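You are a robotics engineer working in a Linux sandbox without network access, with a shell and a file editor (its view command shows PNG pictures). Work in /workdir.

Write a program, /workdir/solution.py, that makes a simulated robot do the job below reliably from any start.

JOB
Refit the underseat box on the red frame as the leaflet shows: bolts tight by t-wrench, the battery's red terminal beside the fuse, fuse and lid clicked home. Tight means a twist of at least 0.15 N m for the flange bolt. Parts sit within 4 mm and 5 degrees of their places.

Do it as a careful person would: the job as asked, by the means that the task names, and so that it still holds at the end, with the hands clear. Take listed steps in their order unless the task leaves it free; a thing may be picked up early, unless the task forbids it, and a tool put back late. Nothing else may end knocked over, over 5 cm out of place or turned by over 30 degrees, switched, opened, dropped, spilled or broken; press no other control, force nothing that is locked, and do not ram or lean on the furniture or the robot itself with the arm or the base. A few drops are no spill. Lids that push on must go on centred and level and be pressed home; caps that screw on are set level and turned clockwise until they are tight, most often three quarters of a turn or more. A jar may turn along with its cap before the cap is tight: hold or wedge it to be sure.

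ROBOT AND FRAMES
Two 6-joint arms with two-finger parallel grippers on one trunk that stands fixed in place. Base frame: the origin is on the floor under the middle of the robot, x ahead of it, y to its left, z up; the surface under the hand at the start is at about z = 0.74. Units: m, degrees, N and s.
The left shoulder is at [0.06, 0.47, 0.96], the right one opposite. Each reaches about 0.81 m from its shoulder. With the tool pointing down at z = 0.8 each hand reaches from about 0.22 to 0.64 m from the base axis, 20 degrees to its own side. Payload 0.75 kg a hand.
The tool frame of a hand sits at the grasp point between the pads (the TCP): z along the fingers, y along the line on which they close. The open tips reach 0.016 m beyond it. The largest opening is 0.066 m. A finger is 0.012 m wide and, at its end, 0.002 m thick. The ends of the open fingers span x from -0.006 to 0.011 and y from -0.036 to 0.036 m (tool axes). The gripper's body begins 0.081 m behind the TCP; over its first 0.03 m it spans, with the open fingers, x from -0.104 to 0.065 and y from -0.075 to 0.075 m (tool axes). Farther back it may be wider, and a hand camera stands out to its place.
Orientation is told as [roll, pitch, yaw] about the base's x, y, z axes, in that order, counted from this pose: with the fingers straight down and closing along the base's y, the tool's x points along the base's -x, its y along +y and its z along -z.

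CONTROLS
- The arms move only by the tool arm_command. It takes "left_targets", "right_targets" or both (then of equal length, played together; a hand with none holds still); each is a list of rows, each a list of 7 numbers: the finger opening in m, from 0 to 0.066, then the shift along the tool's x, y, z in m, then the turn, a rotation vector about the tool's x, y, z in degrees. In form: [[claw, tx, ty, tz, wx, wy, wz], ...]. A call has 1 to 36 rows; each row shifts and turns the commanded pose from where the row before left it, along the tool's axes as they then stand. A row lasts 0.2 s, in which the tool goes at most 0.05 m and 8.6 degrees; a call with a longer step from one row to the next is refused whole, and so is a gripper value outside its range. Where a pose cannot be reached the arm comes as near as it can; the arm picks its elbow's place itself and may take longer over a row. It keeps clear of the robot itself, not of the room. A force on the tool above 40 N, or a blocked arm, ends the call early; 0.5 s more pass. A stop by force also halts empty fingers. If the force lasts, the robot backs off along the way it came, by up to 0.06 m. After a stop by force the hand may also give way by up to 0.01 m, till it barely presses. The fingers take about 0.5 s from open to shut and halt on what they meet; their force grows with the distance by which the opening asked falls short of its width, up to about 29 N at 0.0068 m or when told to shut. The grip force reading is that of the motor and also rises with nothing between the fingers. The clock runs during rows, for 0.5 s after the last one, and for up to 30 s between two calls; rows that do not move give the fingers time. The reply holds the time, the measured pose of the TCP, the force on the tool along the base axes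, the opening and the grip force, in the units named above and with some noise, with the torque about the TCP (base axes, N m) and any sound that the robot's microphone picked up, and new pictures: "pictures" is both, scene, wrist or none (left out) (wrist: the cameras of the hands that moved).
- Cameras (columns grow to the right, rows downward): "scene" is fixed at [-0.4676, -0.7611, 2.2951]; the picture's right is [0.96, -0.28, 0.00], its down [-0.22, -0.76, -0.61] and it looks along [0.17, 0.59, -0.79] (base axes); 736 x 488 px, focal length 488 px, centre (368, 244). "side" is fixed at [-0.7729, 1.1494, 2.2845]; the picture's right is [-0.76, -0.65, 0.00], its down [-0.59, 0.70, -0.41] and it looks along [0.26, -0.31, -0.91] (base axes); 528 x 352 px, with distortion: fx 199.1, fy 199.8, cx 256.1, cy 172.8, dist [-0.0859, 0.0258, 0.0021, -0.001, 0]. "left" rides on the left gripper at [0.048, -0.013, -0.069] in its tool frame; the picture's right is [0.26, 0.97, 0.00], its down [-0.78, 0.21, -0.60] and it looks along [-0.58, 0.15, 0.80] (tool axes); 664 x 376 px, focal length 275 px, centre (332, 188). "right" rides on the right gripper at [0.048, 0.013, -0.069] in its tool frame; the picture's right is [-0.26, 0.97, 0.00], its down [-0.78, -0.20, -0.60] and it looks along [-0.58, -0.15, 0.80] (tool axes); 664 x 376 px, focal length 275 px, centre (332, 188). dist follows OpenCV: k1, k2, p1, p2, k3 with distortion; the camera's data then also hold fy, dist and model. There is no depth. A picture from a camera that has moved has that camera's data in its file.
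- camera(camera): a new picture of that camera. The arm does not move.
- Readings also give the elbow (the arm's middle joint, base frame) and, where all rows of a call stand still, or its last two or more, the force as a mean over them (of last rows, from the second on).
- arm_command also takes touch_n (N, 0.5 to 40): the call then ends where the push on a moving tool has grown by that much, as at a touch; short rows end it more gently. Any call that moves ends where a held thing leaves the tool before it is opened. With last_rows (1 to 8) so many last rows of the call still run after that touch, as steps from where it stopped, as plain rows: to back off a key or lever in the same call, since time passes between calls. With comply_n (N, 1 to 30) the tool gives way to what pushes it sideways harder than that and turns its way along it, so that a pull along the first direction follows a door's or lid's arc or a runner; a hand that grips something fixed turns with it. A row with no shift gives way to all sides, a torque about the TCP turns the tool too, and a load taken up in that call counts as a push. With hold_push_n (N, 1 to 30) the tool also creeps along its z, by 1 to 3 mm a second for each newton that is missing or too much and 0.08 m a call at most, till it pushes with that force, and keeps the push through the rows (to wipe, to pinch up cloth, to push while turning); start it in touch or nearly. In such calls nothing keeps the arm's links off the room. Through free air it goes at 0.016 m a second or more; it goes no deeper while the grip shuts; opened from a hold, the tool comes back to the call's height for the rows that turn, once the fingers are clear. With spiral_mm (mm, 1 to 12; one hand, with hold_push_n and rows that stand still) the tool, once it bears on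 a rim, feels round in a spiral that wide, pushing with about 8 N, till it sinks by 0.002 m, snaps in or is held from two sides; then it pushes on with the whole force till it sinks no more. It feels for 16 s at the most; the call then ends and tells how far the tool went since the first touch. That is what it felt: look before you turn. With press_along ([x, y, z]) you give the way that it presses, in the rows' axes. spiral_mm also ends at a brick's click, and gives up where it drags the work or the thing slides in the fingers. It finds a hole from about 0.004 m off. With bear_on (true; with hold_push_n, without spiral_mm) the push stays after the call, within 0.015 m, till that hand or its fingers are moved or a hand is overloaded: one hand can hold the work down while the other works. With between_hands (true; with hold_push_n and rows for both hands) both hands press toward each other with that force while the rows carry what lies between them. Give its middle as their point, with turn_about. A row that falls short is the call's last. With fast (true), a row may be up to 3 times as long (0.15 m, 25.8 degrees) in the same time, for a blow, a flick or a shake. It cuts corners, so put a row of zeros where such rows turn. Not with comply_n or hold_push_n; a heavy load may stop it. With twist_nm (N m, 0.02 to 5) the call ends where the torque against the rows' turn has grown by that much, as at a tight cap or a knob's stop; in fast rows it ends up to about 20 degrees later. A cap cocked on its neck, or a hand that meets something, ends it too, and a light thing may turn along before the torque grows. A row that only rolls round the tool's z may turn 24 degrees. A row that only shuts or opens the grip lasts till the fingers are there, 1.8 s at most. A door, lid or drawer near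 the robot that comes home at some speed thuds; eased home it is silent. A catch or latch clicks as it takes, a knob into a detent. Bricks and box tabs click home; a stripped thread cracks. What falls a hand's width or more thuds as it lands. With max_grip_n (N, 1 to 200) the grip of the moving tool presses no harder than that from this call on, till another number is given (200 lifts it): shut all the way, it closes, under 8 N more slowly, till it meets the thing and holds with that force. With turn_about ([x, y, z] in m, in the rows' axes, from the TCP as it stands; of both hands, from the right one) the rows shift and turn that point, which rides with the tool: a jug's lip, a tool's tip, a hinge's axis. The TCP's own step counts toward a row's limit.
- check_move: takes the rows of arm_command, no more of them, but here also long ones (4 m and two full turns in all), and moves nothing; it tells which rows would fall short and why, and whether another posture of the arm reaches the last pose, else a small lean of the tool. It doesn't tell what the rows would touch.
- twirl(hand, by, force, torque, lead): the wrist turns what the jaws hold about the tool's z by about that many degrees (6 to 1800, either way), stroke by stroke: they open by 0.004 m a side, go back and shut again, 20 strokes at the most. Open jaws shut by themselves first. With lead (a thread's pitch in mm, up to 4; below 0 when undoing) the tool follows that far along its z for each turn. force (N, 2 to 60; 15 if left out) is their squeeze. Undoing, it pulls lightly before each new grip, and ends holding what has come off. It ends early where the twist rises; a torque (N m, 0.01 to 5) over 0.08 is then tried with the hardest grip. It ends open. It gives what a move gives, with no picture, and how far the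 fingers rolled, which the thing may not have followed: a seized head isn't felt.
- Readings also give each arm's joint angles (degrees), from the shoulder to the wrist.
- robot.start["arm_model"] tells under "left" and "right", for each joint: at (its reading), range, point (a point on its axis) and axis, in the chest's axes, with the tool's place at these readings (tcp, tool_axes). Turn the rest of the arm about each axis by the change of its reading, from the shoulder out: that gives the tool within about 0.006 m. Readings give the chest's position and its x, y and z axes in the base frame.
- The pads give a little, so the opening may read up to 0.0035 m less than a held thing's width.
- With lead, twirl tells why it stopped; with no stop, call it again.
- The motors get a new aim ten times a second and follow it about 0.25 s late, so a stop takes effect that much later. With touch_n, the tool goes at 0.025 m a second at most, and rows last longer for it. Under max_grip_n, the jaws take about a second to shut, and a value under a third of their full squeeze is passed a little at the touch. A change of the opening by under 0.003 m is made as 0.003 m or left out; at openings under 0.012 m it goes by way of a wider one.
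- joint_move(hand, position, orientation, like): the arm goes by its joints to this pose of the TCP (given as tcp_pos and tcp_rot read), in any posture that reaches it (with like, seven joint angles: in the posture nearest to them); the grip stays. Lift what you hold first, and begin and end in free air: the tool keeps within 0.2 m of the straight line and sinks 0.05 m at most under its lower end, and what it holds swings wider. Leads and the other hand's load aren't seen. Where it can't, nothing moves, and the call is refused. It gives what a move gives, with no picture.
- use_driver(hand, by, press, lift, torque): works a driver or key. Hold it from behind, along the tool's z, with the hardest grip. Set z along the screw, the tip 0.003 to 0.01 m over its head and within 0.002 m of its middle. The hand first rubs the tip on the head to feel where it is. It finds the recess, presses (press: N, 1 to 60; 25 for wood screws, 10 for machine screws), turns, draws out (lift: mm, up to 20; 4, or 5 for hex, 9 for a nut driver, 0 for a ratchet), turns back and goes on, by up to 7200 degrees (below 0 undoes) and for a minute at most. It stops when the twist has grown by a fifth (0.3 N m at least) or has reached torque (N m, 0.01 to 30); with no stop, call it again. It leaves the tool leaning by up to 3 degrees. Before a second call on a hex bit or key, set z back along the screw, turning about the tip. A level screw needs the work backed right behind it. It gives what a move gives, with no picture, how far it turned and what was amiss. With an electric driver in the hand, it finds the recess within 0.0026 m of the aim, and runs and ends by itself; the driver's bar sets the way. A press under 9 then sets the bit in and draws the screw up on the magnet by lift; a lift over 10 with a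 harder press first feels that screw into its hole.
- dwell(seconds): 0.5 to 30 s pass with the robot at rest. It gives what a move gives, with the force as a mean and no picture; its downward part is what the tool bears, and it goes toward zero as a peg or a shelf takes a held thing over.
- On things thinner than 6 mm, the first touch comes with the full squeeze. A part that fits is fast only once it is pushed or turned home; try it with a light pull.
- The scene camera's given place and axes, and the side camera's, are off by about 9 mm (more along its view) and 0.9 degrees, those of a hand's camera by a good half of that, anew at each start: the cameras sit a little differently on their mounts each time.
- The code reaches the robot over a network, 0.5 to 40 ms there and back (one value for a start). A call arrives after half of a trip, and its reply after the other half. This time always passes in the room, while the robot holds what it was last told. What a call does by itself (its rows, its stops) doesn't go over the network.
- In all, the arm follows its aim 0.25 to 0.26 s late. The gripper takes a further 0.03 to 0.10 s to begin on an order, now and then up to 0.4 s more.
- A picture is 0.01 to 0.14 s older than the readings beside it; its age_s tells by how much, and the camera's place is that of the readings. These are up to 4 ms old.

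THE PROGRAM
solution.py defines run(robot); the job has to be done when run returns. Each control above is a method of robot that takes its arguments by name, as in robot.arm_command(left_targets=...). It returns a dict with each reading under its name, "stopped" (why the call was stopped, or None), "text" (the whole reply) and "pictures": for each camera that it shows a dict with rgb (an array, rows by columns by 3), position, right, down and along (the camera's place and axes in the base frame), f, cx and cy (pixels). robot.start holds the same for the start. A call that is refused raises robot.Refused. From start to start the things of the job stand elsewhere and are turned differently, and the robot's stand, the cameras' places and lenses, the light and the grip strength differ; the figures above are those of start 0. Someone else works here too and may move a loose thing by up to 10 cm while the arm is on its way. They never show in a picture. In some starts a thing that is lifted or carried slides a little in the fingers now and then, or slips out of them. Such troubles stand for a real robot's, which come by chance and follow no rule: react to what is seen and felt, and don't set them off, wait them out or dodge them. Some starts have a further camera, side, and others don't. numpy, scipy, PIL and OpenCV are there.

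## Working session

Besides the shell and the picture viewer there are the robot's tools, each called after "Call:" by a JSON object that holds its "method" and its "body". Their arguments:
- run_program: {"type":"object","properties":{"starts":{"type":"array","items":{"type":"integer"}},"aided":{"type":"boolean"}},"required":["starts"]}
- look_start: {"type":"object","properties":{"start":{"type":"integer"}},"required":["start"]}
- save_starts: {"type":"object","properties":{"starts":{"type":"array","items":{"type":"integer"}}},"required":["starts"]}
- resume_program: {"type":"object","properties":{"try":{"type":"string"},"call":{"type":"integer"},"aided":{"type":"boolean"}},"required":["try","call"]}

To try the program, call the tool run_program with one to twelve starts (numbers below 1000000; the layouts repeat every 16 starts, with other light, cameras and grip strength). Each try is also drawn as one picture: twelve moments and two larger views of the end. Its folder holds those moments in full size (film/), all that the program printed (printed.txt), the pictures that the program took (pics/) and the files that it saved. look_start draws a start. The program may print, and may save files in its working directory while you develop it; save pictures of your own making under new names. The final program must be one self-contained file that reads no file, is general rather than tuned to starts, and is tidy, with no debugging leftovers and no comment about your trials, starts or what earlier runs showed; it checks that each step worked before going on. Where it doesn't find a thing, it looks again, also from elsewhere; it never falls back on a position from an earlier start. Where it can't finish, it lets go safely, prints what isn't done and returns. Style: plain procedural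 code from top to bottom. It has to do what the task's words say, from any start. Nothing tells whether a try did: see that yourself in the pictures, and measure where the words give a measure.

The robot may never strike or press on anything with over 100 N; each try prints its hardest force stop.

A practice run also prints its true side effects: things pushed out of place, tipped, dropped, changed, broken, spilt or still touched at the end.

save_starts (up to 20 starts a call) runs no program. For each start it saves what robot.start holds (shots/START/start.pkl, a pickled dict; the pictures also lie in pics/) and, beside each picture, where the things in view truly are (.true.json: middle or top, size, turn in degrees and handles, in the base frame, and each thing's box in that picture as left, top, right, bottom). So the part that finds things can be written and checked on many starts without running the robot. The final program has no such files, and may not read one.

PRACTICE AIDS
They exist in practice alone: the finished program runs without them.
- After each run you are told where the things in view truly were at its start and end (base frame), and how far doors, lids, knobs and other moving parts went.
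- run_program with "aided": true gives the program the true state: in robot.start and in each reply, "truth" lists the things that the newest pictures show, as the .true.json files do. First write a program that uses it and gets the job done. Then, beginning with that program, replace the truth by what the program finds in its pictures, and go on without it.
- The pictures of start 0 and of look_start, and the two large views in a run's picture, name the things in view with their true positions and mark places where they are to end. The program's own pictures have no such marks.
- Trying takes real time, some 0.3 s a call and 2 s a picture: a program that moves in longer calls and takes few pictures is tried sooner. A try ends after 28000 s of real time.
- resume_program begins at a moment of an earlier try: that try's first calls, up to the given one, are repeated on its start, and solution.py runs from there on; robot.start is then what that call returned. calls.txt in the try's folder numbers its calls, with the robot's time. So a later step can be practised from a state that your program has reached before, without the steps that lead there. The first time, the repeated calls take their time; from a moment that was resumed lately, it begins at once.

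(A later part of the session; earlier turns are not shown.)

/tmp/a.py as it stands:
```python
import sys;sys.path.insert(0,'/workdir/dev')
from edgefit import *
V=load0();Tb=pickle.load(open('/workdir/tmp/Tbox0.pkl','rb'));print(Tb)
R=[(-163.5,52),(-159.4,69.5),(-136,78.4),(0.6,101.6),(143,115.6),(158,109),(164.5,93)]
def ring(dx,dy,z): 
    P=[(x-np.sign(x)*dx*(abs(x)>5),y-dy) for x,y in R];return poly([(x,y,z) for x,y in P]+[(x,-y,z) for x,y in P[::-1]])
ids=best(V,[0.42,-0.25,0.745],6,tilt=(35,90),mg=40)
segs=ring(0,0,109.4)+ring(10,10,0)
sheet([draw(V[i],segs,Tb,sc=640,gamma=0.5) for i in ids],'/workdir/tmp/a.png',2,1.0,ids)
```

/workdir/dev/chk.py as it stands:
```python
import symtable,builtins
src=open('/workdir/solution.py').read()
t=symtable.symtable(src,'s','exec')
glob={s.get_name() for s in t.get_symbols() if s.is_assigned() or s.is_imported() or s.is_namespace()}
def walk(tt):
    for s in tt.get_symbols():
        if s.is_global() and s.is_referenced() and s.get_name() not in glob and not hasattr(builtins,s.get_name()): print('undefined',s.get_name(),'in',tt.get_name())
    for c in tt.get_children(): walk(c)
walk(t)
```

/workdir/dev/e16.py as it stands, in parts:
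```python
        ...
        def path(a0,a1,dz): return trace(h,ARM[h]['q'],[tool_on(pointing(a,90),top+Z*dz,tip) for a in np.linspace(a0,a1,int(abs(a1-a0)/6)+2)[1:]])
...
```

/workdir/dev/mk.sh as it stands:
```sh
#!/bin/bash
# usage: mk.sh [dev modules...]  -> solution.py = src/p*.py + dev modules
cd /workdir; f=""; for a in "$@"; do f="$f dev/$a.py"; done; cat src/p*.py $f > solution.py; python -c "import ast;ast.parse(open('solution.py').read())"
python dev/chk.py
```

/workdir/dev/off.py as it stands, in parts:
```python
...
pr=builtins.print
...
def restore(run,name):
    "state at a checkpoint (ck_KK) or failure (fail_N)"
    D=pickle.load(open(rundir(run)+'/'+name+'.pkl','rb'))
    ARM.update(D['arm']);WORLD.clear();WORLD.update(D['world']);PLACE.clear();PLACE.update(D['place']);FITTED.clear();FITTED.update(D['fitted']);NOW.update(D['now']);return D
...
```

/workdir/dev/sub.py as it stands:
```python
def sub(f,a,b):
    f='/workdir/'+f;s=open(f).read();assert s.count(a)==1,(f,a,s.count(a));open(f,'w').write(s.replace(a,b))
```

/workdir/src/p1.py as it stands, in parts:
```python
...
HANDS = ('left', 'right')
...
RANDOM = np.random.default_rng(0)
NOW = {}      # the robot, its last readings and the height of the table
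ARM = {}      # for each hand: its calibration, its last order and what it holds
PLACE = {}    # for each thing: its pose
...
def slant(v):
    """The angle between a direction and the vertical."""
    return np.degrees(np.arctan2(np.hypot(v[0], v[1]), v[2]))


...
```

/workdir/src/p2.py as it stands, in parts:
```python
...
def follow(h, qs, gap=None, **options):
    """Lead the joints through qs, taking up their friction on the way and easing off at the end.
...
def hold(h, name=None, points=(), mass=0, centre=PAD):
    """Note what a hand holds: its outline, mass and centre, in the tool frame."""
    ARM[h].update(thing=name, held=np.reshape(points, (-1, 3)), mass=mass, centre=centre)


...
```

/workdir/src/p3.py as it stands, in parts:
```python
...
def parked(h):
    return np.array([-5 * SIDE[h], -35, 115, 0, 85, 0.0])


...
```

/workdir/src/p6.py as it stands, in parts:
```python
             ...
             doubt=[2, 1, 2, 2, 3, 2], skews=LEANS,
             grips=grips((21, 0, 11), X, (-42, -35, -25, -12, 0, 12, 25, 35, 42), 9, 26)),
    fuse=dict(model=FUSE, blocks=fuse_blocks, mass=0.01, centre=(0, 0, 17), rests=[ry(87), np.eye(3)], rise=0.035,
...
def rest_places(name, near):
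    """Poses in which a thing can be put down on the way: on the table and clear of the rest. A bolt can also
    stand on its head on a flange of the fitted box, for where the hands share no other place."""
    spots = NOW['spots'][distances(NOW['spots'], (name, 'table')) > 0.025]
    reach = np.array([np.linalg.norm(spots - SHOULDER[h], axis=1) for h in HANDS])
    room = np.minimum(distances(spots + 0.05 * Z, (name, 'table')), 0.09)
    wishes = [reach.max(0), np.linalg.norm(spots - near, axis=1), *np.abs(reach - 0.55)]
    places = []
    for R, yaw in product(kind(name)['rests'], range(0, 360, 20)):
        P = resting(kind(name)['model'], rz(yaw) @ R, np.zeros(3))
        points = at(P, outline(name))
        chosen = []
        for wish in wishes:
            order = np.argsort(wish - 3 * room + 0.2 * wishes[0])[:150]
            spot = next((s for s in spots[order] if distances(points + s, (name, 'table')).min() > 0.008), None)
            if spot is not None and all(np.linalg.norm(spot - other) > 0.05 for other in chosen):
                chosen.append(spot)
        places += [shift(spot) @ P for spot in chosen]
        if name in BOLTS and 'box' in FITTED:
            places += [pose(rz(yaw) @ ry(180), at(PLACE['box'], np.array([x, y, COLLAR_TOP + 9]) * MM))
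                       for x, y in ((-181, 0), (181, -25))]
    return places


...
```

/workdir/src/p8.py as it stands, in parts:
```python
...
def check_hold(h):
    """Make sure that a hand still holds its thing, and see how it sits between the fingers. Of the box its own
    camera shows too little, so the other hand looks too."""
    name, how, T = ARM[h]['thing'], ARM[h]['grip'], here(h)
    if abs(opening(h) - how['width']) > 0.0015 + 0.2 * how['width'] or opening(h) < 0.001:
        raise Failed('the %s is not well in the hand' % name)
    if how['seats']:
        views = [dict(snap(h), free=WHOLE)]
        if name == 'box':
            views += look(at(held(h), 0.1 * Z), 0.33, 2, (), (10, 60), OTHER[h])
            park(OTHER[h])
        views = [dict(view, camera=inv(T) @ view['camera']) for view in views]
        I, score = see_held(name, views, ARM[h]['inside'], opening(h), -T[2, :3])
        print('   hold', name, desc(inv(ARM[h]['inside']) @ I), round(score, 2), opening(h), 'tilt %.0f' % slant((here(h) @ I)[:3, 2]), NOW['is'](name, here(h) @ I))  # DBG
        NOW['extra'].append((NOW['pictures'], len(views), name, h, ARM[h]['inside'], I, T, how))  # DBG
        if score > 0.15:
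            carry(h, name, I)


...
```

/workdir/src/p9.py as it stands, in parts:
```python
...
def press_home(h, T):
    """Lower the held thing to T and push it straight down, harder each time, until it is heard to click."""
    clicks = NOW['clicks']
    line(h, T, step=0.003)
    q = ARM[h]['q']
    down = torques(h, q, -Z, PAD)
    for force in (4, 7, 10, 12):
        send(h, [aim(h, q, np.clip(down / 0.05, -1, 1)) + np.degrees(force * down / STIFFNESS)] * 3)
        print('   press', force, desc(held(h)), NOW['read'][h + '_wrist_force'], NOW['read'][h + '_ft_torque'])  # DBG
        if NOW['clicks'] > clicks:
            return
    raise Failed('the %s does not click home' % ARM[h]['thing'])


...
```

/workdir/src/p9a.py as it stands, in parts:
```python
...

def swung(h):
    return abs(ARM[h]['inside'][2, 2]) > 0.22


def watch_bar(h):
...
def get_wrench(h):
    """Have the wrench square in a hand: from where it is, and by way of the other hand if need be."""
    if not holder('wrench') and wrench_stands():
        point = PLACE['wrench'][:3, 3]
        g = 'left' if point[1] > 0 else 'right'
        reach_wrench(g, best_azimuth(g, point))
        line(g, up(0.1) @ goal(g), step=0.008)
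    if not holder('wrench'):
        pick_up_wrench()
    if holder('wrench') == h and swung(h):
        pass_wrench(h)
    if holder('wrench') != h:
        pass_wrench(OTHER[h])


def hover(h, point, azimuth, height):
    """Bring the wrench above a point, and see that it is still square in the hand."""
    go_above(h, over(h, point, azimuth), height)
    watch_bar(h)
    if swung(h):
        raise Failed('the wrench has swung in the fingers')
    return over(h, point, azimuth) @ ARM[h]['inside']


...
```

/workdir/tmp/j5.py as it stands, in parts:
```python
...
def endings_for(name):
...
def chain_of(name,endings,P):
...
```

```bash
cd /workdir; export OMP_NUM_THREADS=1; cat > tmp/ed.py <<'E'
exec(open('/workdir/dev/sub.py').read())
sub('src/p6.py','''*np.abs(reach - 0.55)]
''','''*np.abs(reach - 0.55), *np.abs(reach - 0.42)]
    wishes += [np.abs(reach.min(0) - 0.45) + RANDOM.uniform(0, 1, len(spots)) for _ in range(NOW['chance'])]
''')
sub('src/p9a.py','''def swung(h):
    return abs(ARM[h]['inside'][2, 2]) > 0.22
''','''def swung(h):
    """By how many degrees the wrench is off square in a hand."""
    return abs(slant(ARM[h]['inside'][:3, 2]) - 90)
''')
sub('src/p9a.py',"== h and swung(h):","== h and swung(h) > 4:")
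sub('src/p9a.py',"    if swung(h):\n","    if swung(h) > 12:\n")
sub('src/p8.py',"""> 0.0015 + 0.2 * how['width'] or""","""> 0.0015 + (0.1 if how['seats'] else 0.2) * how['width'] or""")
sub('src/p6.py',"25, 35, 42), 9, 26)","25, 35, 42), 10.5, 26)")
sub('src/p9.py','''        if NOW['clicks'] > clicks:
            return
''','''        if NOW['clicks'] > clicks:
            return follow(h, [q])
''')
E
python tmp/ed.py; grep -h "   hold" runs/06[6-9]*/debug.txt | awk '{for(i=1;i<=NF;i++) if($i=="tilt" && $(i-1) ~ /^0\.0/) print $2, $(i-1)}' | sort | uniq -c | awk '{printf "%s:%s(%s) ",$2,$3,$1}'; cat tmp/j5.py
```

```text
battery:0.0387(6) battery:0.0388(17) battery:0.0389(37) bolt:0.0086(17) bolt:0.0088(1) bolt:0.009(2) bolt:0.0122(7) bolt:0.0123(5) bolt:0.0124(8) bolt:0.0125(45) bolt:0.0126(86) bolt:0.0127(31) bolt:0.0128(8) box:0.0032(2) box:0.0034(2) box:0.0037(1) box:0.0038(9) box:0.0039(25) box:0.004(25) box:0.0041(20) box:0.0042(17) box:0.0043(13) box:0.0044(8) fuse:0.0206(4) fuse:0.0207(4) fuse:0.0208(19) fuse:0.0209(35) fuse:0.0211(6) lid:0.0109(7) lid:0.011(20) lid:0.0111(6) lid:0.0112(10) import sys;sys.path.insert(0,'/workdir/dev')
from off import *
import off
quiet()
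RUNS={0:'042_start0',1:'060_start1',2:'060_start2',3:'061_start3',4:'060_start4',5:'060_start5',6:'060_start6',7:'061_start7',8:'061_start8',9:'061_start9',10:'060_start10',11:'061_start11',12:'061_start12',13:'060_start13',14:'061_start14',15:'061_start15'}
def endings_for(name):
    B=PLACE['box']
    if name in BOLTS:
        seat=shift(hole('box',BOLTS.index(name),COLLAR_TOP)+0.0048*Z)
        stages = (0, 0), (0, 20), (0, 40), (0.03, 40), (0.03, 20), (0.03, 0)
        return [[up(z) @ seat @ pose(rz(yaw - turn)) for z, turn in stages] for yaw in range(0, 360, 15)],seat
    if name=='battery':
        seat=B @ shift(np.array([-111.9, 0, 4.4]) * MM);return [lifts(up(0.015) @ seat, 0.1)],seat
    if name=='fuse':
        e=[lifts(B @ pose(rz(yaw), (SOCKET - 14 * Z) * MM), 0.06) for yaw in (0, 180)];return e,up(-0.003)@e[0][0]
    if name=='lid':
        seat=B @ shift(np.array([-107, 0, 99.5]) * MM);return [lifts(seat, 0.04)],seat
    if name=='box':
        seat = level(PLACE['frame']) @ up(BOX_RISE * MM);return [lifts(up(0.02) @ seat, 0.125)],seat
def setup(k):
    restore(RUNS[k],'ck_01');NOW.setdefault('tried',[]);NOW.setdefault('missed',[]);NOW['limit']=STALL
    for h in HANDS: ARM[h]['q']=parked(h);hold(h)
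    for n,P in list(PLACE.items()): put(n,P)
def chain_of(name,endings,P):
    out=[]
    for leg in range(6):
        h,how,T,places,left=plan(name,P,endings)
        hz=hazard(name,T,how['gap']);sl=slide(h,name,P,T)
        c=efforts(h,name,how,endings,places);k=(c+left).argmin()
        out.append('%s%s%s c%.1f'%(h[0],' hz%.1f'%hz if hz>0.5 else '',' slide%d'%len(sl) if sl else '',c[k]))
        if k<len(endings): return out
        P=places[k-len(endings)];put(name,P);out.append('(%d,%d,%d)'%tuple(P[:3,3]*1000))
    return out+['LOOP']
if __name__=='__main__':
  for k in map(int,sys.argv[1:]):
    setup(k);pr('layout',k,'frame',(PLACE['frame'][:2,3]*1000).round())
    for name in ['box']+BOLTS+['battery','fuse','lid']:
        e,seat=endings_for(name);t=time.time()
        try: r=' '.join(chain_of(name,e,PLACE[name]))
        except Failed as x: r='FAILED'
        pr('  ',name,r,'%.0fs'%(time.time()-t),flush=True)
        put(name,seat);FITTED.add(name)
```

```bash
cd /workdir; export OMP_NUM_THREADS=1; sed -i 's/return follow(h, \[q\])/return follow(h, [joints(h)])/' src/p9.py; cat > tmp/o3.py <<'E'
import sys;sys.path.insert(0,'/workdir/tmp')
from j5 import *
restore('069_start45','fail_517');NOW['chance']=0
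for h in HANDS: ARM[h]['q']=parked(h);hold(h)
t=time.time();pr(chain_of('bolt 4',endings_for('bolt 4')[0],PLACE['bolt 4']),time.time()-t)
E
sed -i "s/NOW\['limit'\]=STALL/NOW['limit']=STALL;NOW['chance']=0/" tmp/j5.py
python tmp/o3.py; (python tmp/j5.py 13 12 5 > tmp/j5a.txt &  python tmp/j5.py 9 14 0 > tmp/j5b.txt; wait); cat tmp/j5a.txt tmp/j5b.txt
```

```text
['l c0.8', '(277,-2,747)', 'r c0.7', '(350,-256,747)', 'r c1.6'] 19.972142219543457
layout 13 frame [494.  50.]
   box r c1.1 17s
   bolt 1 l c2.2 (487,378,747) l c1.4 22s
   bolt 2 l c0.7 (281,380,747) l c1.4 20s
   bolt 3 l c0.7 (281,187,747) r c1.4 19s
   bolt 4 l c3.8 (281,202,747) r c1.5 17s
   battery l slide2 c0.0 6s
   fuse FAILED 9s
   lid l c0.0 5s
layout 12 frame [545.  49.]
   box r slide2 c2.9 14s
   bolt 1 l c1.4 13s
   bolt 2 l c2.2 (328,196,747) l c1.4 23s
   bolt 3 l c0.7 (327,2,747) r c1.4 22s
   bolt 4 l hz4.4 c2.4 (328,196,747) r c1.8 22s
   battery l c0.1 7s
   fuse l c0.4 (327,196,740) l c0.0 19s
   lid l c0.0 7s
layout 5 frame [595.   2.]
   box r c2.7 18s
   bolt 1 l c1.4 12s
   bolt 2 l c0.7 (376,253,747) l c2.0 23s
   bolt 3 l c2.4 (377,-75,747) r c1.4 26s
   bolt 4 l c1.7 (377,-75,747) r c4.0 24s
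   battery l slide8 c1.8 7s
   fuse l c0.7 (359,298,746) l c0.4 (376,298,740) l c0.4 42s
   lid l c1.0 6s
layout 9 frame [ 393. -100.]
   box r slide1 c0.0 12s
   bolt 1 l c2.2 (546,416,747) l c1.4 26s
   bolt 2 l c3.8 (546,416,747) l c1.4 25s
   bolt 3 l c0.7 (547,416,747) l c1.1 (392,80,873) r c0.7 (414,-404,747) r c1.4 53s
   bolt 4 l c1.4 (392,80,873) r c0.7 (414,-404,747) r c1.4 45s
   battery l slide2 c0.2 7s
   fuse l c0.4 (516,431,740) l c0.0 23s
   lid l c0.0 7s
layout 14 frame [ 497. -150.]
   box r c0.0 9s
   bolt 1 l c0.8 (283,-12,747) r c1.5 22s
   bolt 2 l c1.4 12s
   bolt 3 r c2.8 (283,-192,747) r c1.4 21s
   bolt 4 l c0.7 (283,-12,747) r c1.4 20s
   battery l slide10 c0.4 (283,-12,740) r c1.0 10s
   fuse r c0.4 (283,2,740) r c0.0 18s
   lid l c0.0 (283,2,740) r c0.0 11s
layout 0 frame [496.  50.]
   box r slide1 c1.1 12s
   bolt 1 l c0.8 (283,115,747) l c1.4 22s
   bolt 2 l c1.4 10s
   bolt 3 l c1.0 (282,-3,747) r c1.5 21s
   bolt 4 l c2.6 (282,-3,747) r c1.6 18s
   battery l c0.0 6s
   fuse l c0.9 (280,187,746) l c0.4 (283,189,740) l c0.0 23s
   lid l c0.0 6s
```

```bash
cd /workdir; dev/mk.sh dbg stop; cp -r src tmp/bak/src_1630
```

```text
(no output)
```

Call:
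{"method": "run_program", "body": {"starts": [46,47,48,49,50,53,57,61], "aided": true}}

```text
start 46: the program ran to its end; ended at 3124 s after 1444 calls; force stops 0; side effects: none; picture: runs/070_start46/film.png
truly, at the start (base frame, m): underseat box middle [0.531, -0.471, 0.795], turned -7.0 degrees; slim battery middle [0.639, 0.103, 0.787], turned 13.0 degrees; flange bolt middle [0.432, 0.277, 0.747], turned 115.0 degrees; flange bolt middle [0.438, 0.132, 0.746], turned 65.0 degrees; flange bolt middle [0.517, 0.165, 0.747], turned 52.0 degrees; flange bolt middle [0.389, 0.081, 0.747], turned 78.0 degrees; fuse block middle [0.318, 0.099, 0.748], turned 106.0 degrees; battery lid middle [0.61, 0.293, 0.749], turned 139.0 degrees; short t-wrench middle [0.395, 0.34, 0.83], turned 0.0 degrees
truly, at the end (base frame, m): underseat box middle [0.494, -0.15, 0.809], turned -90.0 degrees; slim battery middle [0.494, -0.039, 0.805], turned -90.0 degrees; flange bolt middle [0.41, -0.332, 0.863], turned -69.0 degrees; battery lid middle [0.494, -0.043, 0.864], turned -90.0 degrees; short t-wrench middle [0.394, 0.34, 0.83], turned 87.0 degrees; lid middle [0.243, -0.861, 1.121], turned 177.0 degrees; spray can middle [0.243, -0.861, 1.037], turned 177.0 degrees; coolant bottle middle [0.382, -0.857, 1.059], turned 176.0 degrees; lid middle [0.382, -0.857, 1.163], turned 176.0 degrees
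Done.
RESULT t 3124.4 cpu 355 calls 1444 pics 372 troubles []

start 47: the program ran to its end; ended at 3151 s after 1493 calls; force stops 0; side effects: none; picture: runs/070_start47/film.png
truly, at the start (base frame, m): underseat box middle [0.527, -0.423, 0.795], turned 178.0 degrees; slim battery middle [0.595, 0.213, 0.787], turned 94.0 degrees; flange bolt middle [0.327, 0.301, 0.747], turned 118.0 degrees; flange bolt middle [0.456, 0.285, 0.746], turned -167.0 degrees; flange bolt middle [0.442, 0.234, 0.747], turned 55.0 degrees; flange bolt middle [0.489, 0.187, 0.747], turned 36.0 degrees; fuse block middle [0.285, 0.104, 0.748], turned 148.0 degrees; battery lid middle [0.605, 0.358, 0.749], turned -81.0 degrees; short t-wrench middle [0.395, 0.44, 0.83], turned 0.0 degrees
truly, at the end (base frame, m): underseat box middle [0.495, -0.049, 0.809], turned -90.0 degrees; slim battery middle [0.496, 0.062, 0.805], turned -90.0 degrees; flange bolt middle [0.41, -0.232, 0.863], turned 73.0 degrees; fuse block middle [0.443, 0.022, 0.833], turned 89.0 degrees; battery lid middle [0.495, 0.058, 0.864], turned -90.0 degrees; short t-wrench middle [0.394, 0.441, 0.83], turned 49.0 degrees; spray can middle [0.243, -0.761, 1.037], turned 177.0 degrees; coolant bottle middle [0.382, -0.757, 1.059], turned 176.0 degrees; motor oil bottle middle [0.094, -0.755, 1.059], turned -180.0 degrees
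Done.
RESULT t 3151.4 cpu 347 calls 1493 pics 390 troubles []

start 48: the program ran to its end; ended at 3126 s after 1554 calls; force stops 0; side effects: none; picture: runs/070_start48/film.png
truly, at the start (base frame, m): underseat box middle [0.55, -0.319, 0.795], turned -29.0 degrees; slim battery middle [0.544, 0.352, 0.787], turned -114.0 degrees; flange bolt middle [0.442, 0.474, 0.747], turned -140.0 degrees; flange bolt middle [0.388, 0.484, 0.755], turned -108.0 degrees; flange bolt middle [0.429, 0.415, 0.747], turned 37.0 degrees; flange bolt middle [0.363, 0.324, 0.755], turned 79.0 degrees; fuse block middle [0.307, 0.223, 0.748], turned -166.0 degrees; battery lid middle [0.597, 0.506, 0.749], turned 169.0 degrees; short t-wrench middle [0.395, 0.54, 0.83], turned 0.0 degrees
truly, at the end (base frame, m): underseat box middle [0.494, 0.051, 0.809], turned -90.0 degrees; slim battery middle [0.495, 0.162, 0.805], turned -90.0 degrees; flange bolt middle [0.445, 0.232, 0.863], turned -48.0 degrees; flange bolt middle [0.41, -0.132, 0.863], turned -97.0 degrees; battery lid middle [0.494, 0.158, 0.864], turned -90.0 degrees; lid middle [0.243, -0.661, 1.121], turned 177.0 degrees; spray can middle [0.243, -0.661, 1.037], turned 177.0 degrees; coolant bottle middle [0.382, -0.657, 1.059], turned 176.0 degrees; lid middle [0.382, -0.657, 1.163], turned 176.0 degrees; short t-wrench middle [0.394, 0.539, 0.83], turned 69.0 degrees; motor oil bottle middle [0.094, -0.655, 1.059], turned -180.0 degrees; lid middle [0.094, -0.655, 1.163], turned -180.0 degrees; motor oil bottle middle [-0.044, -0.655, 1.059], turned 177.0 degrees; lid middle [-0.044, -0.655, 1.163], turned 177.0 degrees
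Done.
RESULT t 3125.9 cpu 347 calls 1554 pics 404 troubles []

start 49: the program ran to its end; ended at 3601 s after 1729 calls; force stops 0; side effects: none; picture: runs/070_start49/film.png
truly, at the start (base frame, m): underseat box middle [0.561, -0.474, 0.795], turned -5.0 degrees; slim battery middle [0.625, 0.154, 0.787], turned 74.0 degrees; flange bolt middle [0.353, 0.322, 0.747], turned 143.0 degrees; flange bolt middle [0.394, 0.195, 0.749], turned -175.0 degrees; flange bolt middle [0.341, 0.216, 0.747], turned 139.0 degrees; flange bolt middle [0.375, 0.156, 0.747], turned 147.0 degrees; fuse block middle [0.472, 0.202, 0.753], turned 7.0 degrees; battery lid middle [0.589, 0.308, 0.749], turned -94.0 degrees; short t-wrench middle [0.445, 0.39, 0.83], turned 0.0 degrees
truly, at the end (base frame, m): underseat box middle [0.546, -0.1, 0.809], turned -90.0 degrees; slim battery middle [0.545, 0.013, 0.805], turned -90.0 degrees; flange bolt middle [0.595, 0.082, 0.863], turned -40.0 degrees; flange bolt middle [0.46, -0.282, 0.863], turned -108.0 degrees; battery lid middle [0.546, 0.007, 0.864], turned -90.0 degrees; short t-wrench middle [0.444, 0.39, 0.83], turned -79.0 degrees; lid middle [0.293, -0.811, 1.121], turned 177.0 degrees; spray can middle [0.293, -0.811, 1.037], turned 177.0 degrees; motor oil bottle middle [0.144, -0.805, 1.059], turned -180.0 degrees; lid middle [0.144, -0.805, 1.163], turned -180.0 degrees; coolant bottle middle [0.433, -0.806, 1.059], turned 176.0 degrees; lid middle [0.433, -0.806, 1.163], turned 176.0 degrees
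Done.
RESULT t 3600.9 cpu 427 calls 1729 pics 443 troubles ['the fuse does not click home', 'the fuse does not click home', 'the fuse does not click home']

start 50: the program ran to its end; ended at 3660 s after 1762 calls; force stops 0; side effects: none; picture: runs/070_start50/film.png
truly, at the start (base frame, m): underseat box middle [0.626, -0.512, 0.795], turned 30.0 degrees; slim battery middle [0.647, 0.164, 0.787], turned -49.0 degrees; flange bolt middle [0.389, 0.214, 0.746], turned -146.0 degrees; flange bolt middle [0.359, 0.253, 0.747], turned 128.0 degrees; flange bolt middle [0.475, 0.179, 0.747], turned -126.0 degrees; flange bolt middle [0.387, 0.081, 0.747], turned -46.0 degrees; fuse block middle [0.352, 0.134, 0.748], turned -7.0 degrees; battery lid middle [0.574, 0.292, 0.749], turned -92.0 degrees; short t-wrench middle [0.445, 0.39, 0.83], turned 0.0 degrees
truly, at the end (base frame, m): underseat box middle [0.545, -0.1, 0.809], turned -90.0 degrees; slim battery middle [0.545, 0.012, 0.805], turned -90.0 degrees; flange bolt middle [0.46, -0.282, 0.863], turned -67.0 degrees; flange bolt middle [0.495, 0.082, 0.863], turned -18.0 degrees; flange bolt middle [0.595, 0.082, 0.863], turned -50.0 degrees; battery lid middle [0.545, 0.007, 0.864], turned -90.0 degrees; short t-wrench middle [0.444, 0.39, 0.83], turned 72.0 degrees; lid middle [0.293, -0.811, 1.121], turned 177.0 degrees; spray can middle [0.293, -0.811, 1.037], turned 177.0 degrees; motor oil bottle middle [0.144, -0.805, 1.059], turned -180.0 degrees; lid middle [0.144, -0.805, 1.163], turned -180.0 degrees; coolant bottle middle [0.432, -0.807, 1.059], turned 176.0 degrees; lid middle [0.432, -0.807, 1.163], turned 176.0 degrees
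Done.
RESULT t 3659.9 cpu 450 calls 1762 pics 448 troubles ['there is no free way for the right arm', 'the fuse does not click home']

start 53: the program ran to its end; ended at 3616 s after 1813 calls; force stops 0; side effects: none; picture: runs/070_start53/film.png
truly, at the start (base frame, m): underseat box middle [0.514, -0.381, 0.795], turned -94.0 degrees; slim battery middle [0.719, 0.259, 0.787], turned -122.0 degrees; flange bolt middle [0.482, 0.405, 0.755], turned 114.0 degrees; flange bolt middle [0.531, 0.334, 0.747], turned -146.0 degrees; flange bolt middle [0.401, 0.307, 0.747], turned 124.0 degrees; flange bolt middle [0.452, 0.215, 0.747], turned -144.0 degrees; fuse block middle [0.381, 0.125, 0.748], turned 139.0 degrees; battery lid middle [0.651, 0.385, 0.749], turned -93.0 degrees; short t-wrench middle [0.495, 0.49, 0.83], turned 0.0 degrees
truly, at the end (base frame, m): underseat box middle [0.595, 0.0, 0.809], turned -90.0 degrees; slim battery middle [0.595, 0.113, 0.805], turned -90.0 degrees; battery lid middle [0.595, 0.107, 0.864], turned -90.0 degrees; lid middle [0.343, -0.711, 1.121], turned 177.0 degrees; motor oil bottle middle [0.194, -0.705, 1.059], turned -180.0 degrees; spray can middle [0.343, -0.711, 1.037], turned 177.0 degrees; lid middle [0.194, -0.705, 1.163], turned -180.0 degrees; short t-wrench middle [0.495, 0.491, 0.83], turned 94.0 degrees; coolant bottle middle [0.483, -0.706, 1.059], turned 176.0 degrees; lid middle [0.483, -0.706, 1.163], turned 176.0 degrees; motor oil bottle middle [0.056, -0.705, 1.059], turned 177.0 degrees; lid middle [0.056, -0.705, 1.163], turned 177.0 degrees
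Done.
RESULT t 3616.4 cpu 461 calls 1813 pics 481 troubles ['the right arm was stopped in row 7 (right hand): the held thing left t', 'the wrench does not go in']

start 57: the program ran to its end; ended at 1361 s after 543 calls; force stops 0; side effects: none; picture: runs/070_start57/film.png
truly, at the start (base frame, m): underseat box middle [0.579, -0.433, 0.795], turned -178.0 degrees; slim battery middle [0.536, 0.149, 0.787], turned -97.0 degrees; flange bolt middle [0.321, 0.325, 0.75], turned 29.0 degrees; flange bolt middle [0.331, 0.22, 0.746], turned -38.0 degrees; flange bolt middle [0.418, 0.211, 0.747], turned 86.0 degrees; fuse block middle [0.465, 0.394, 0.748], turned 80.0 degrees; battery lid middle [0.445, 0.286, 0.749], turned -90.0 degrees; short t-wrench middle [0.295, 0.39, 0.83], turned 0.0 degrees
truly, at the end (base frame, m): underseat box middle [0.395, -0.1, 0.809], turned -90.0 degrees; slim battery middle [0.536, 0.149, 0.787], turned -97.0 degrees; flange bolt middle [0.345, 0.082, 0.869], turned -164.0 degrees; flange bolt middle [0.331, 0.22, 0.746], turned -38.0 degrees; fuse block middle [0.465, 0.394, 0.748], turned 80.0 degrees; battery lid middle [0.445, 0.286, 0.749], turned -90.0 degrees; coolant bottle middle [0.282, -0.807, 1.059], turned 176.0 degrees; lid middle [0.282, -0.807, 1.163], turned 176.0 degrees; lid middle [0.143, -0.811, 1.121], turned 177.0 degrees; spray can middle [0.143, -0.811, 1.037], turned 177.0 degrees
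Not done: starting bolt 3, starting bolt 4, tightening bolt 1, tightening bolt 2, tightening bolt 3, tightening bolt 4, the wrench back in its stand, the battery, the fuse, the lid
RESULT t 1361.1 cpu 377 calls 543 pics 195 troubles ['the right arm was stopped in row 5 (right hand): the held thing left t', 'no hand can bring the bolt 3 to its place', 'no hand can bring the bolt 3 to its place', 'no hand can bring the bolt 3 to its place', 'no hand can bring the bolt 3 to its place']

start 61: the program ran to its end; ended at 3234 s after 1504 calls; force stops 0; side effects: none; picture: runs/070_start61/film.png
truly, at the start (base frame, m): underseat box middle [0.468, -0.344, 0.795], turned -19.0 degrees; slim battery middle [0.606, 0.33, 0.787], turned -71.0 degrees; flange bolt middle [0.403, 0.462, 0.755], turned 101.0 degrees; flange bolt middle [0.423, 0.368, 0.749], turned -1.0 degrees; flange bolt middle [0.493, 0.35, 0.747], turned -136.0 degrees; flange bolt middle [0.397, 0.283, 0.747], turned -118.0 degrees; fuse block middle [0.518, 0.189, 0.758], turned 119.0 degrees; battery lid middle [0.597, 0.517, 0.749], turned 160.0 degrees; short t-wrench middle [0.395, 0.54, 0.83], turned 0.0 degrees
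truly, at the end (base frame, m): underseat box middle [0.495, 0.05, 0.809], turned -90.0 degrees; slim battery middle [0.495, 0.163, 0.805], turned -90.0 degrees; flange bolt middle [0.41, -0.132, 0.863], turned -51.0 degrees; flange bolt middle [0.445, 0.232, 0.863], turned -51.0 degrees; battery lid middle [0.495, 0.157, 0.864], turned -90.0 degrees; lid middle [0.243, -0.661, 1.121], turned 177.0 degrees; spray can middle [0.243, -0.661, 1.037], turned 177.0 degrees; coolant bottle middle [0.383, -0.656, 1.059], turned 176.0 degrees; lid middle [0.383, -0.656, 1.163], turned 176.0 degrees; short t-wrench middle [0.395, 0.539, 0.83], turned 58.0 degrees; motor oil bottle middle [0.094, -0.655, 1.059], turned -180.0 degrees; motor oil bottle middle [-0.044, -0.655, 1.059], turned 177.0 degrees
Done.
RESULT t 3234.3 cpu 400 calls 1504 pics 391 troubles []
```

```bash
cd /workdir; sed -n '/== step 5/,$p' runs/070_start57/debug.txt | grep -v settle| cut -c1-200 | head -70; ls runs/070_start57
```

```text
== step 5 starting bolt 3 call 358 t 847.0 cpu 202 pics 127 16:24:59
   ring [-1.2 -2.  -0.1] 0.52
   see bolt 3 [419.3 210.3 746.9] tilt 102.1 az 22.9 yaw 134.5 0.53 | TRUE off [ 0.8 -0.9  0. ] yaw 86 tilt 106
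   see battery [535.6 148.1 739.7] tilt 0.1 az 71.3 yaw -96.8 0.53 | TRUE off [-0.3 -0.9 -4. ] yaw -97 tilt 0
   see lid [445.2 284.7 739.9] tilt 0.3 az -127.6 yaw -90.5 0.47 | TRUE off [ 0.2 -1.3 -0.1] yaw -90 tilt 0
   pre bolt 3 left [418.1 209.8 757.6] tilt 145.1 az 22.9 yaw -157.1 [-0.8 -0.1 -0.1] 0.22 | TRUE off [ 0.1 -1.  -0.1] yaw 86 tilt 106
   put down bolt 3 [396.6  81.  873. ] tilt 180.0 az -140.0 yaw 40.0
   see bolt 3 [396.8  78.6 873.1] tilt 178.5 az -143.9 yaw -163.8 0.82 | TRUE off [-0.2 -1.4  0.6] yaw -105 tilt 180
   see battery [536.4 147.8 739.8] tilt 0.1 az 115.6 yaw -97.1 0.46 | TRUE off [ 0.4 -1.1 -3.8] yaw -97 tilt 0
   see lid [445.1 284.6 740.6] tilt 0.4 az -119.6 yaw -90.2 0.44 | TRUE off [ 0.  -1.3  0.6] yaw -90 tilt 0
   pre bolt 3 right [394.1  76.6 881.4] tilt 151.5 az 36.1 yaw -143.9 [-0.5 -0.  -0.1] 0.36 | TRUE off [-0.7 -1.4  0.5] yaw -105 tilt 180
   put down bolt 3 [ 412.2 -397.7  747.8] tilt 106.0 az 180.0 yaw -0.0
   see bolt 3 [ 411.9 -397.7  747.2] tilt 103.5 az 179.2 yaw -68.7 0.59 | TRUE off [-0.6 -1.7  0.3] yaw -118 tilt 107
   pre bolt 3 right [ 401.3 -397.5  756.4] tilt 131.5 az -0.8 yaw 179.2 [-0.8  0.8 -0.1] 0.35 | TRUE off [-1.4 -0.9  0.3] yaw -118 tilt 107
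   hold bolt 3 [ 0.1 -0.  -0.9] tilt 6.2 az -17.6 yaw 0.2 0.37 0.0125 tilt 109 | TRUE off [-0.1 -1.4  0.1] yaw -115 tilt 106
   hold bolt 3 [ 1.5 -0.3 -0.3] tilt 4.0 az 131.6 yaw 0.1 0.42 0.0125 tilt 4 | TRUE off [-0.4 -0.6  0. ] yaw -79 tilt 4
   [428 arm_command] heard: thud
   [428 arm_command] stopped in row 5 (right hand): the held thing left the tool; the commanded pose is now the measured one
 ['traced', 'start_bolt', 'enter', 'line', 'follow', 'send']
Trouble: the right arm was stopped in row 5 (right hand): the held thing left the tool; the commanded pose is now the measured one
   ring [-1.4 -2.   0.6] 0.54
   speck bolt 3 [ 271. -299.  749.] [ 266.4 -297.9  758.1] tilt 179.1 az -94.2 yaw -174.9 0.35 | none
   speck bolt 3 [ 311. -286.  873.] [ 309.4 -290.   870.6] tilt 101.1 az 88.4 yaw -89.0 0.35 | TRUE off [ -0.6  -8.5 -27.3] yaw -79 tilt 4
   speck bolt 3 [ 292. -268.  873.] [ 302.8 -279.2  865.1] tilt 65.1 az -60.0 yaw -24.2 0.28 | none
   speck bolt 3 [ 199. -319.  749.] [ 201.3 -315.1  749.1] tilt 176.8 az -7.7 yaw -142.5 0.39 | TRUE off [1.3 0.9 3.6] yaw 151 tilt 64
   speck bolt 3 [ 391. -200.  767.] [ 392.9 -195.3  766.6] tilt 179.0 az -99.1 yaw -56.2 0.24 | none
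   speck bolt 3 [ 281. -266.  873.] [ 283.8 -267.5  865.6] tilt 99.4 az -71.6 yaw 123.2 0.11 | none
   speck bolt 3 [ 308. -301.  749.] [ 318.3 -312.7  746.3] tilt 97.7 az 10.5 yaw -168.0 0.25 | none
   speck bolt 3 [ 305. -269.  749.] [ 298.8 -275.8  756.7] tilt 101.6 az -88.0 yaw 92.6 0.08 | none
   speck bolt 3 [ 326. -269.  749.] [ 333.5 -266.7  758.1] tilt 51.7 az -56.5 yaw -56.5 0.18 | none
   speck bolt 3 [ 428. -301.  749.] [ 430.7 -306.1  746.5] tilt 105.8 az -93.6 yaw 21.2 0.23 | none
   speck bolt 3 [ 289. -302.  873.] [ 287.6 -309.3  866.5] tilt 51.4 az -30.3 yaw -34.3 0.2 | none
   speck bolt 3 [ 320. -323.  749.] [ 321.6 -327.4  746.5] tilt 99.4 az -9.7 yaw 168.5 0.24 | none
   speck bolt 3 [ 416. -256.  873.] [ 410.  -243.1  870.4] tilt 101.7 az 2.4 yaw 177.3 0.28 | none
   speck bolt 3 [ 289. -278.  749.] [ 289.8 -267.2  757.3] tilt 105.3 az -90.1 yaw 24.7 0.17 | none
   speck bolt 3 [ 290. -301.  749.] [ 278.  -306.1  756.4] tilt 98.0 az -87.9 yaw 96.1 0.22 | none
   speck bolt 3 [ 289. -292.  749.] [ 280.  -296.5  756.3] tilt 100.0 az -88.8 yaw 92.3 0.17 | none
   see bolt 3 [ 199.4 -316.7  746.4] tilt 66.7 az 35.0 yaw 68.6 0.37 | TRUE off [-1.  -1.   0.2] yaw 151 tilt 64
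 ['traced', 'start_bolt', 'fetch', 'plan']
Trouble: no hand can bring the bolt 3 to its place
   ring [-1.  -1.9  0.3] 0.52
   see bolt 3 [ 198.5 -317.   745.6] tilt 63.9 az 35.7 yaw 71.9 0.46 | TRUE off [-1.9 -1.2 -0.6] yaw 151 tilt 64
 ['traced', 'start_bolt', 'fetch', 'plan']
Trouble: no hand can bring the bolt 3 to its place
   ring [-1.2 -2.   0. ] 0.53
   see bolt 3 [ 199.1 -317.2  745.9] tilt 67.6 az 39.2 yaw 74.0 0.43 | TRUE off [-1.3 -1.5 -0.2] yaw 151 tilt 64
 ['traced', 'start_bolt', 'fetch', 'plan']
Trouble: no hand can bring the bolt 3 to its place
   ring [-1.4 -2.   0.1] 0.53
   see bolt 3 [ 199.2 -317.5  746.6] tilt 67.2 az 38.3 yaw 72.0 0.39 | TRUE off [-1.2 -1.8  0.4] yaw 151 tilt 64
 ['traced', 'start_bolt', 'fetch', 'plan']
Trouble: no hand can bring the bolt 3 to its place
== step -1 end call 541 t 1359.2 cpu 377 pics 195 16:32:25
Not done: starting bolt 3, starting bolt 4, tightening bolt 1, tightening bolt 2, tightening bolt 3, tightening bolt 4, the wrench back in its stand, the battery, the fuse, the lid
RESULT t 1361.1 cpu 377 calls 543 pics 195 troubles ['the right arm was stopped in row 5 (right hand): the held thing left t', 'no hand can bring the bolt 3 to its place', 'no hand can bring the bolt 
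calls.txt
ck_00.pkl
ck_01.pkl
ck_02.pkl
ck_03.pkl
ck_04.pkl
ck_05.pkl
debug.txt
fail_429.pkl
fail_499.pkl
fail_512.pkl
fail_525.pkl
fail_538.pkl
film
film.png
log.pkl
pics
printed.txt
solution.py
```

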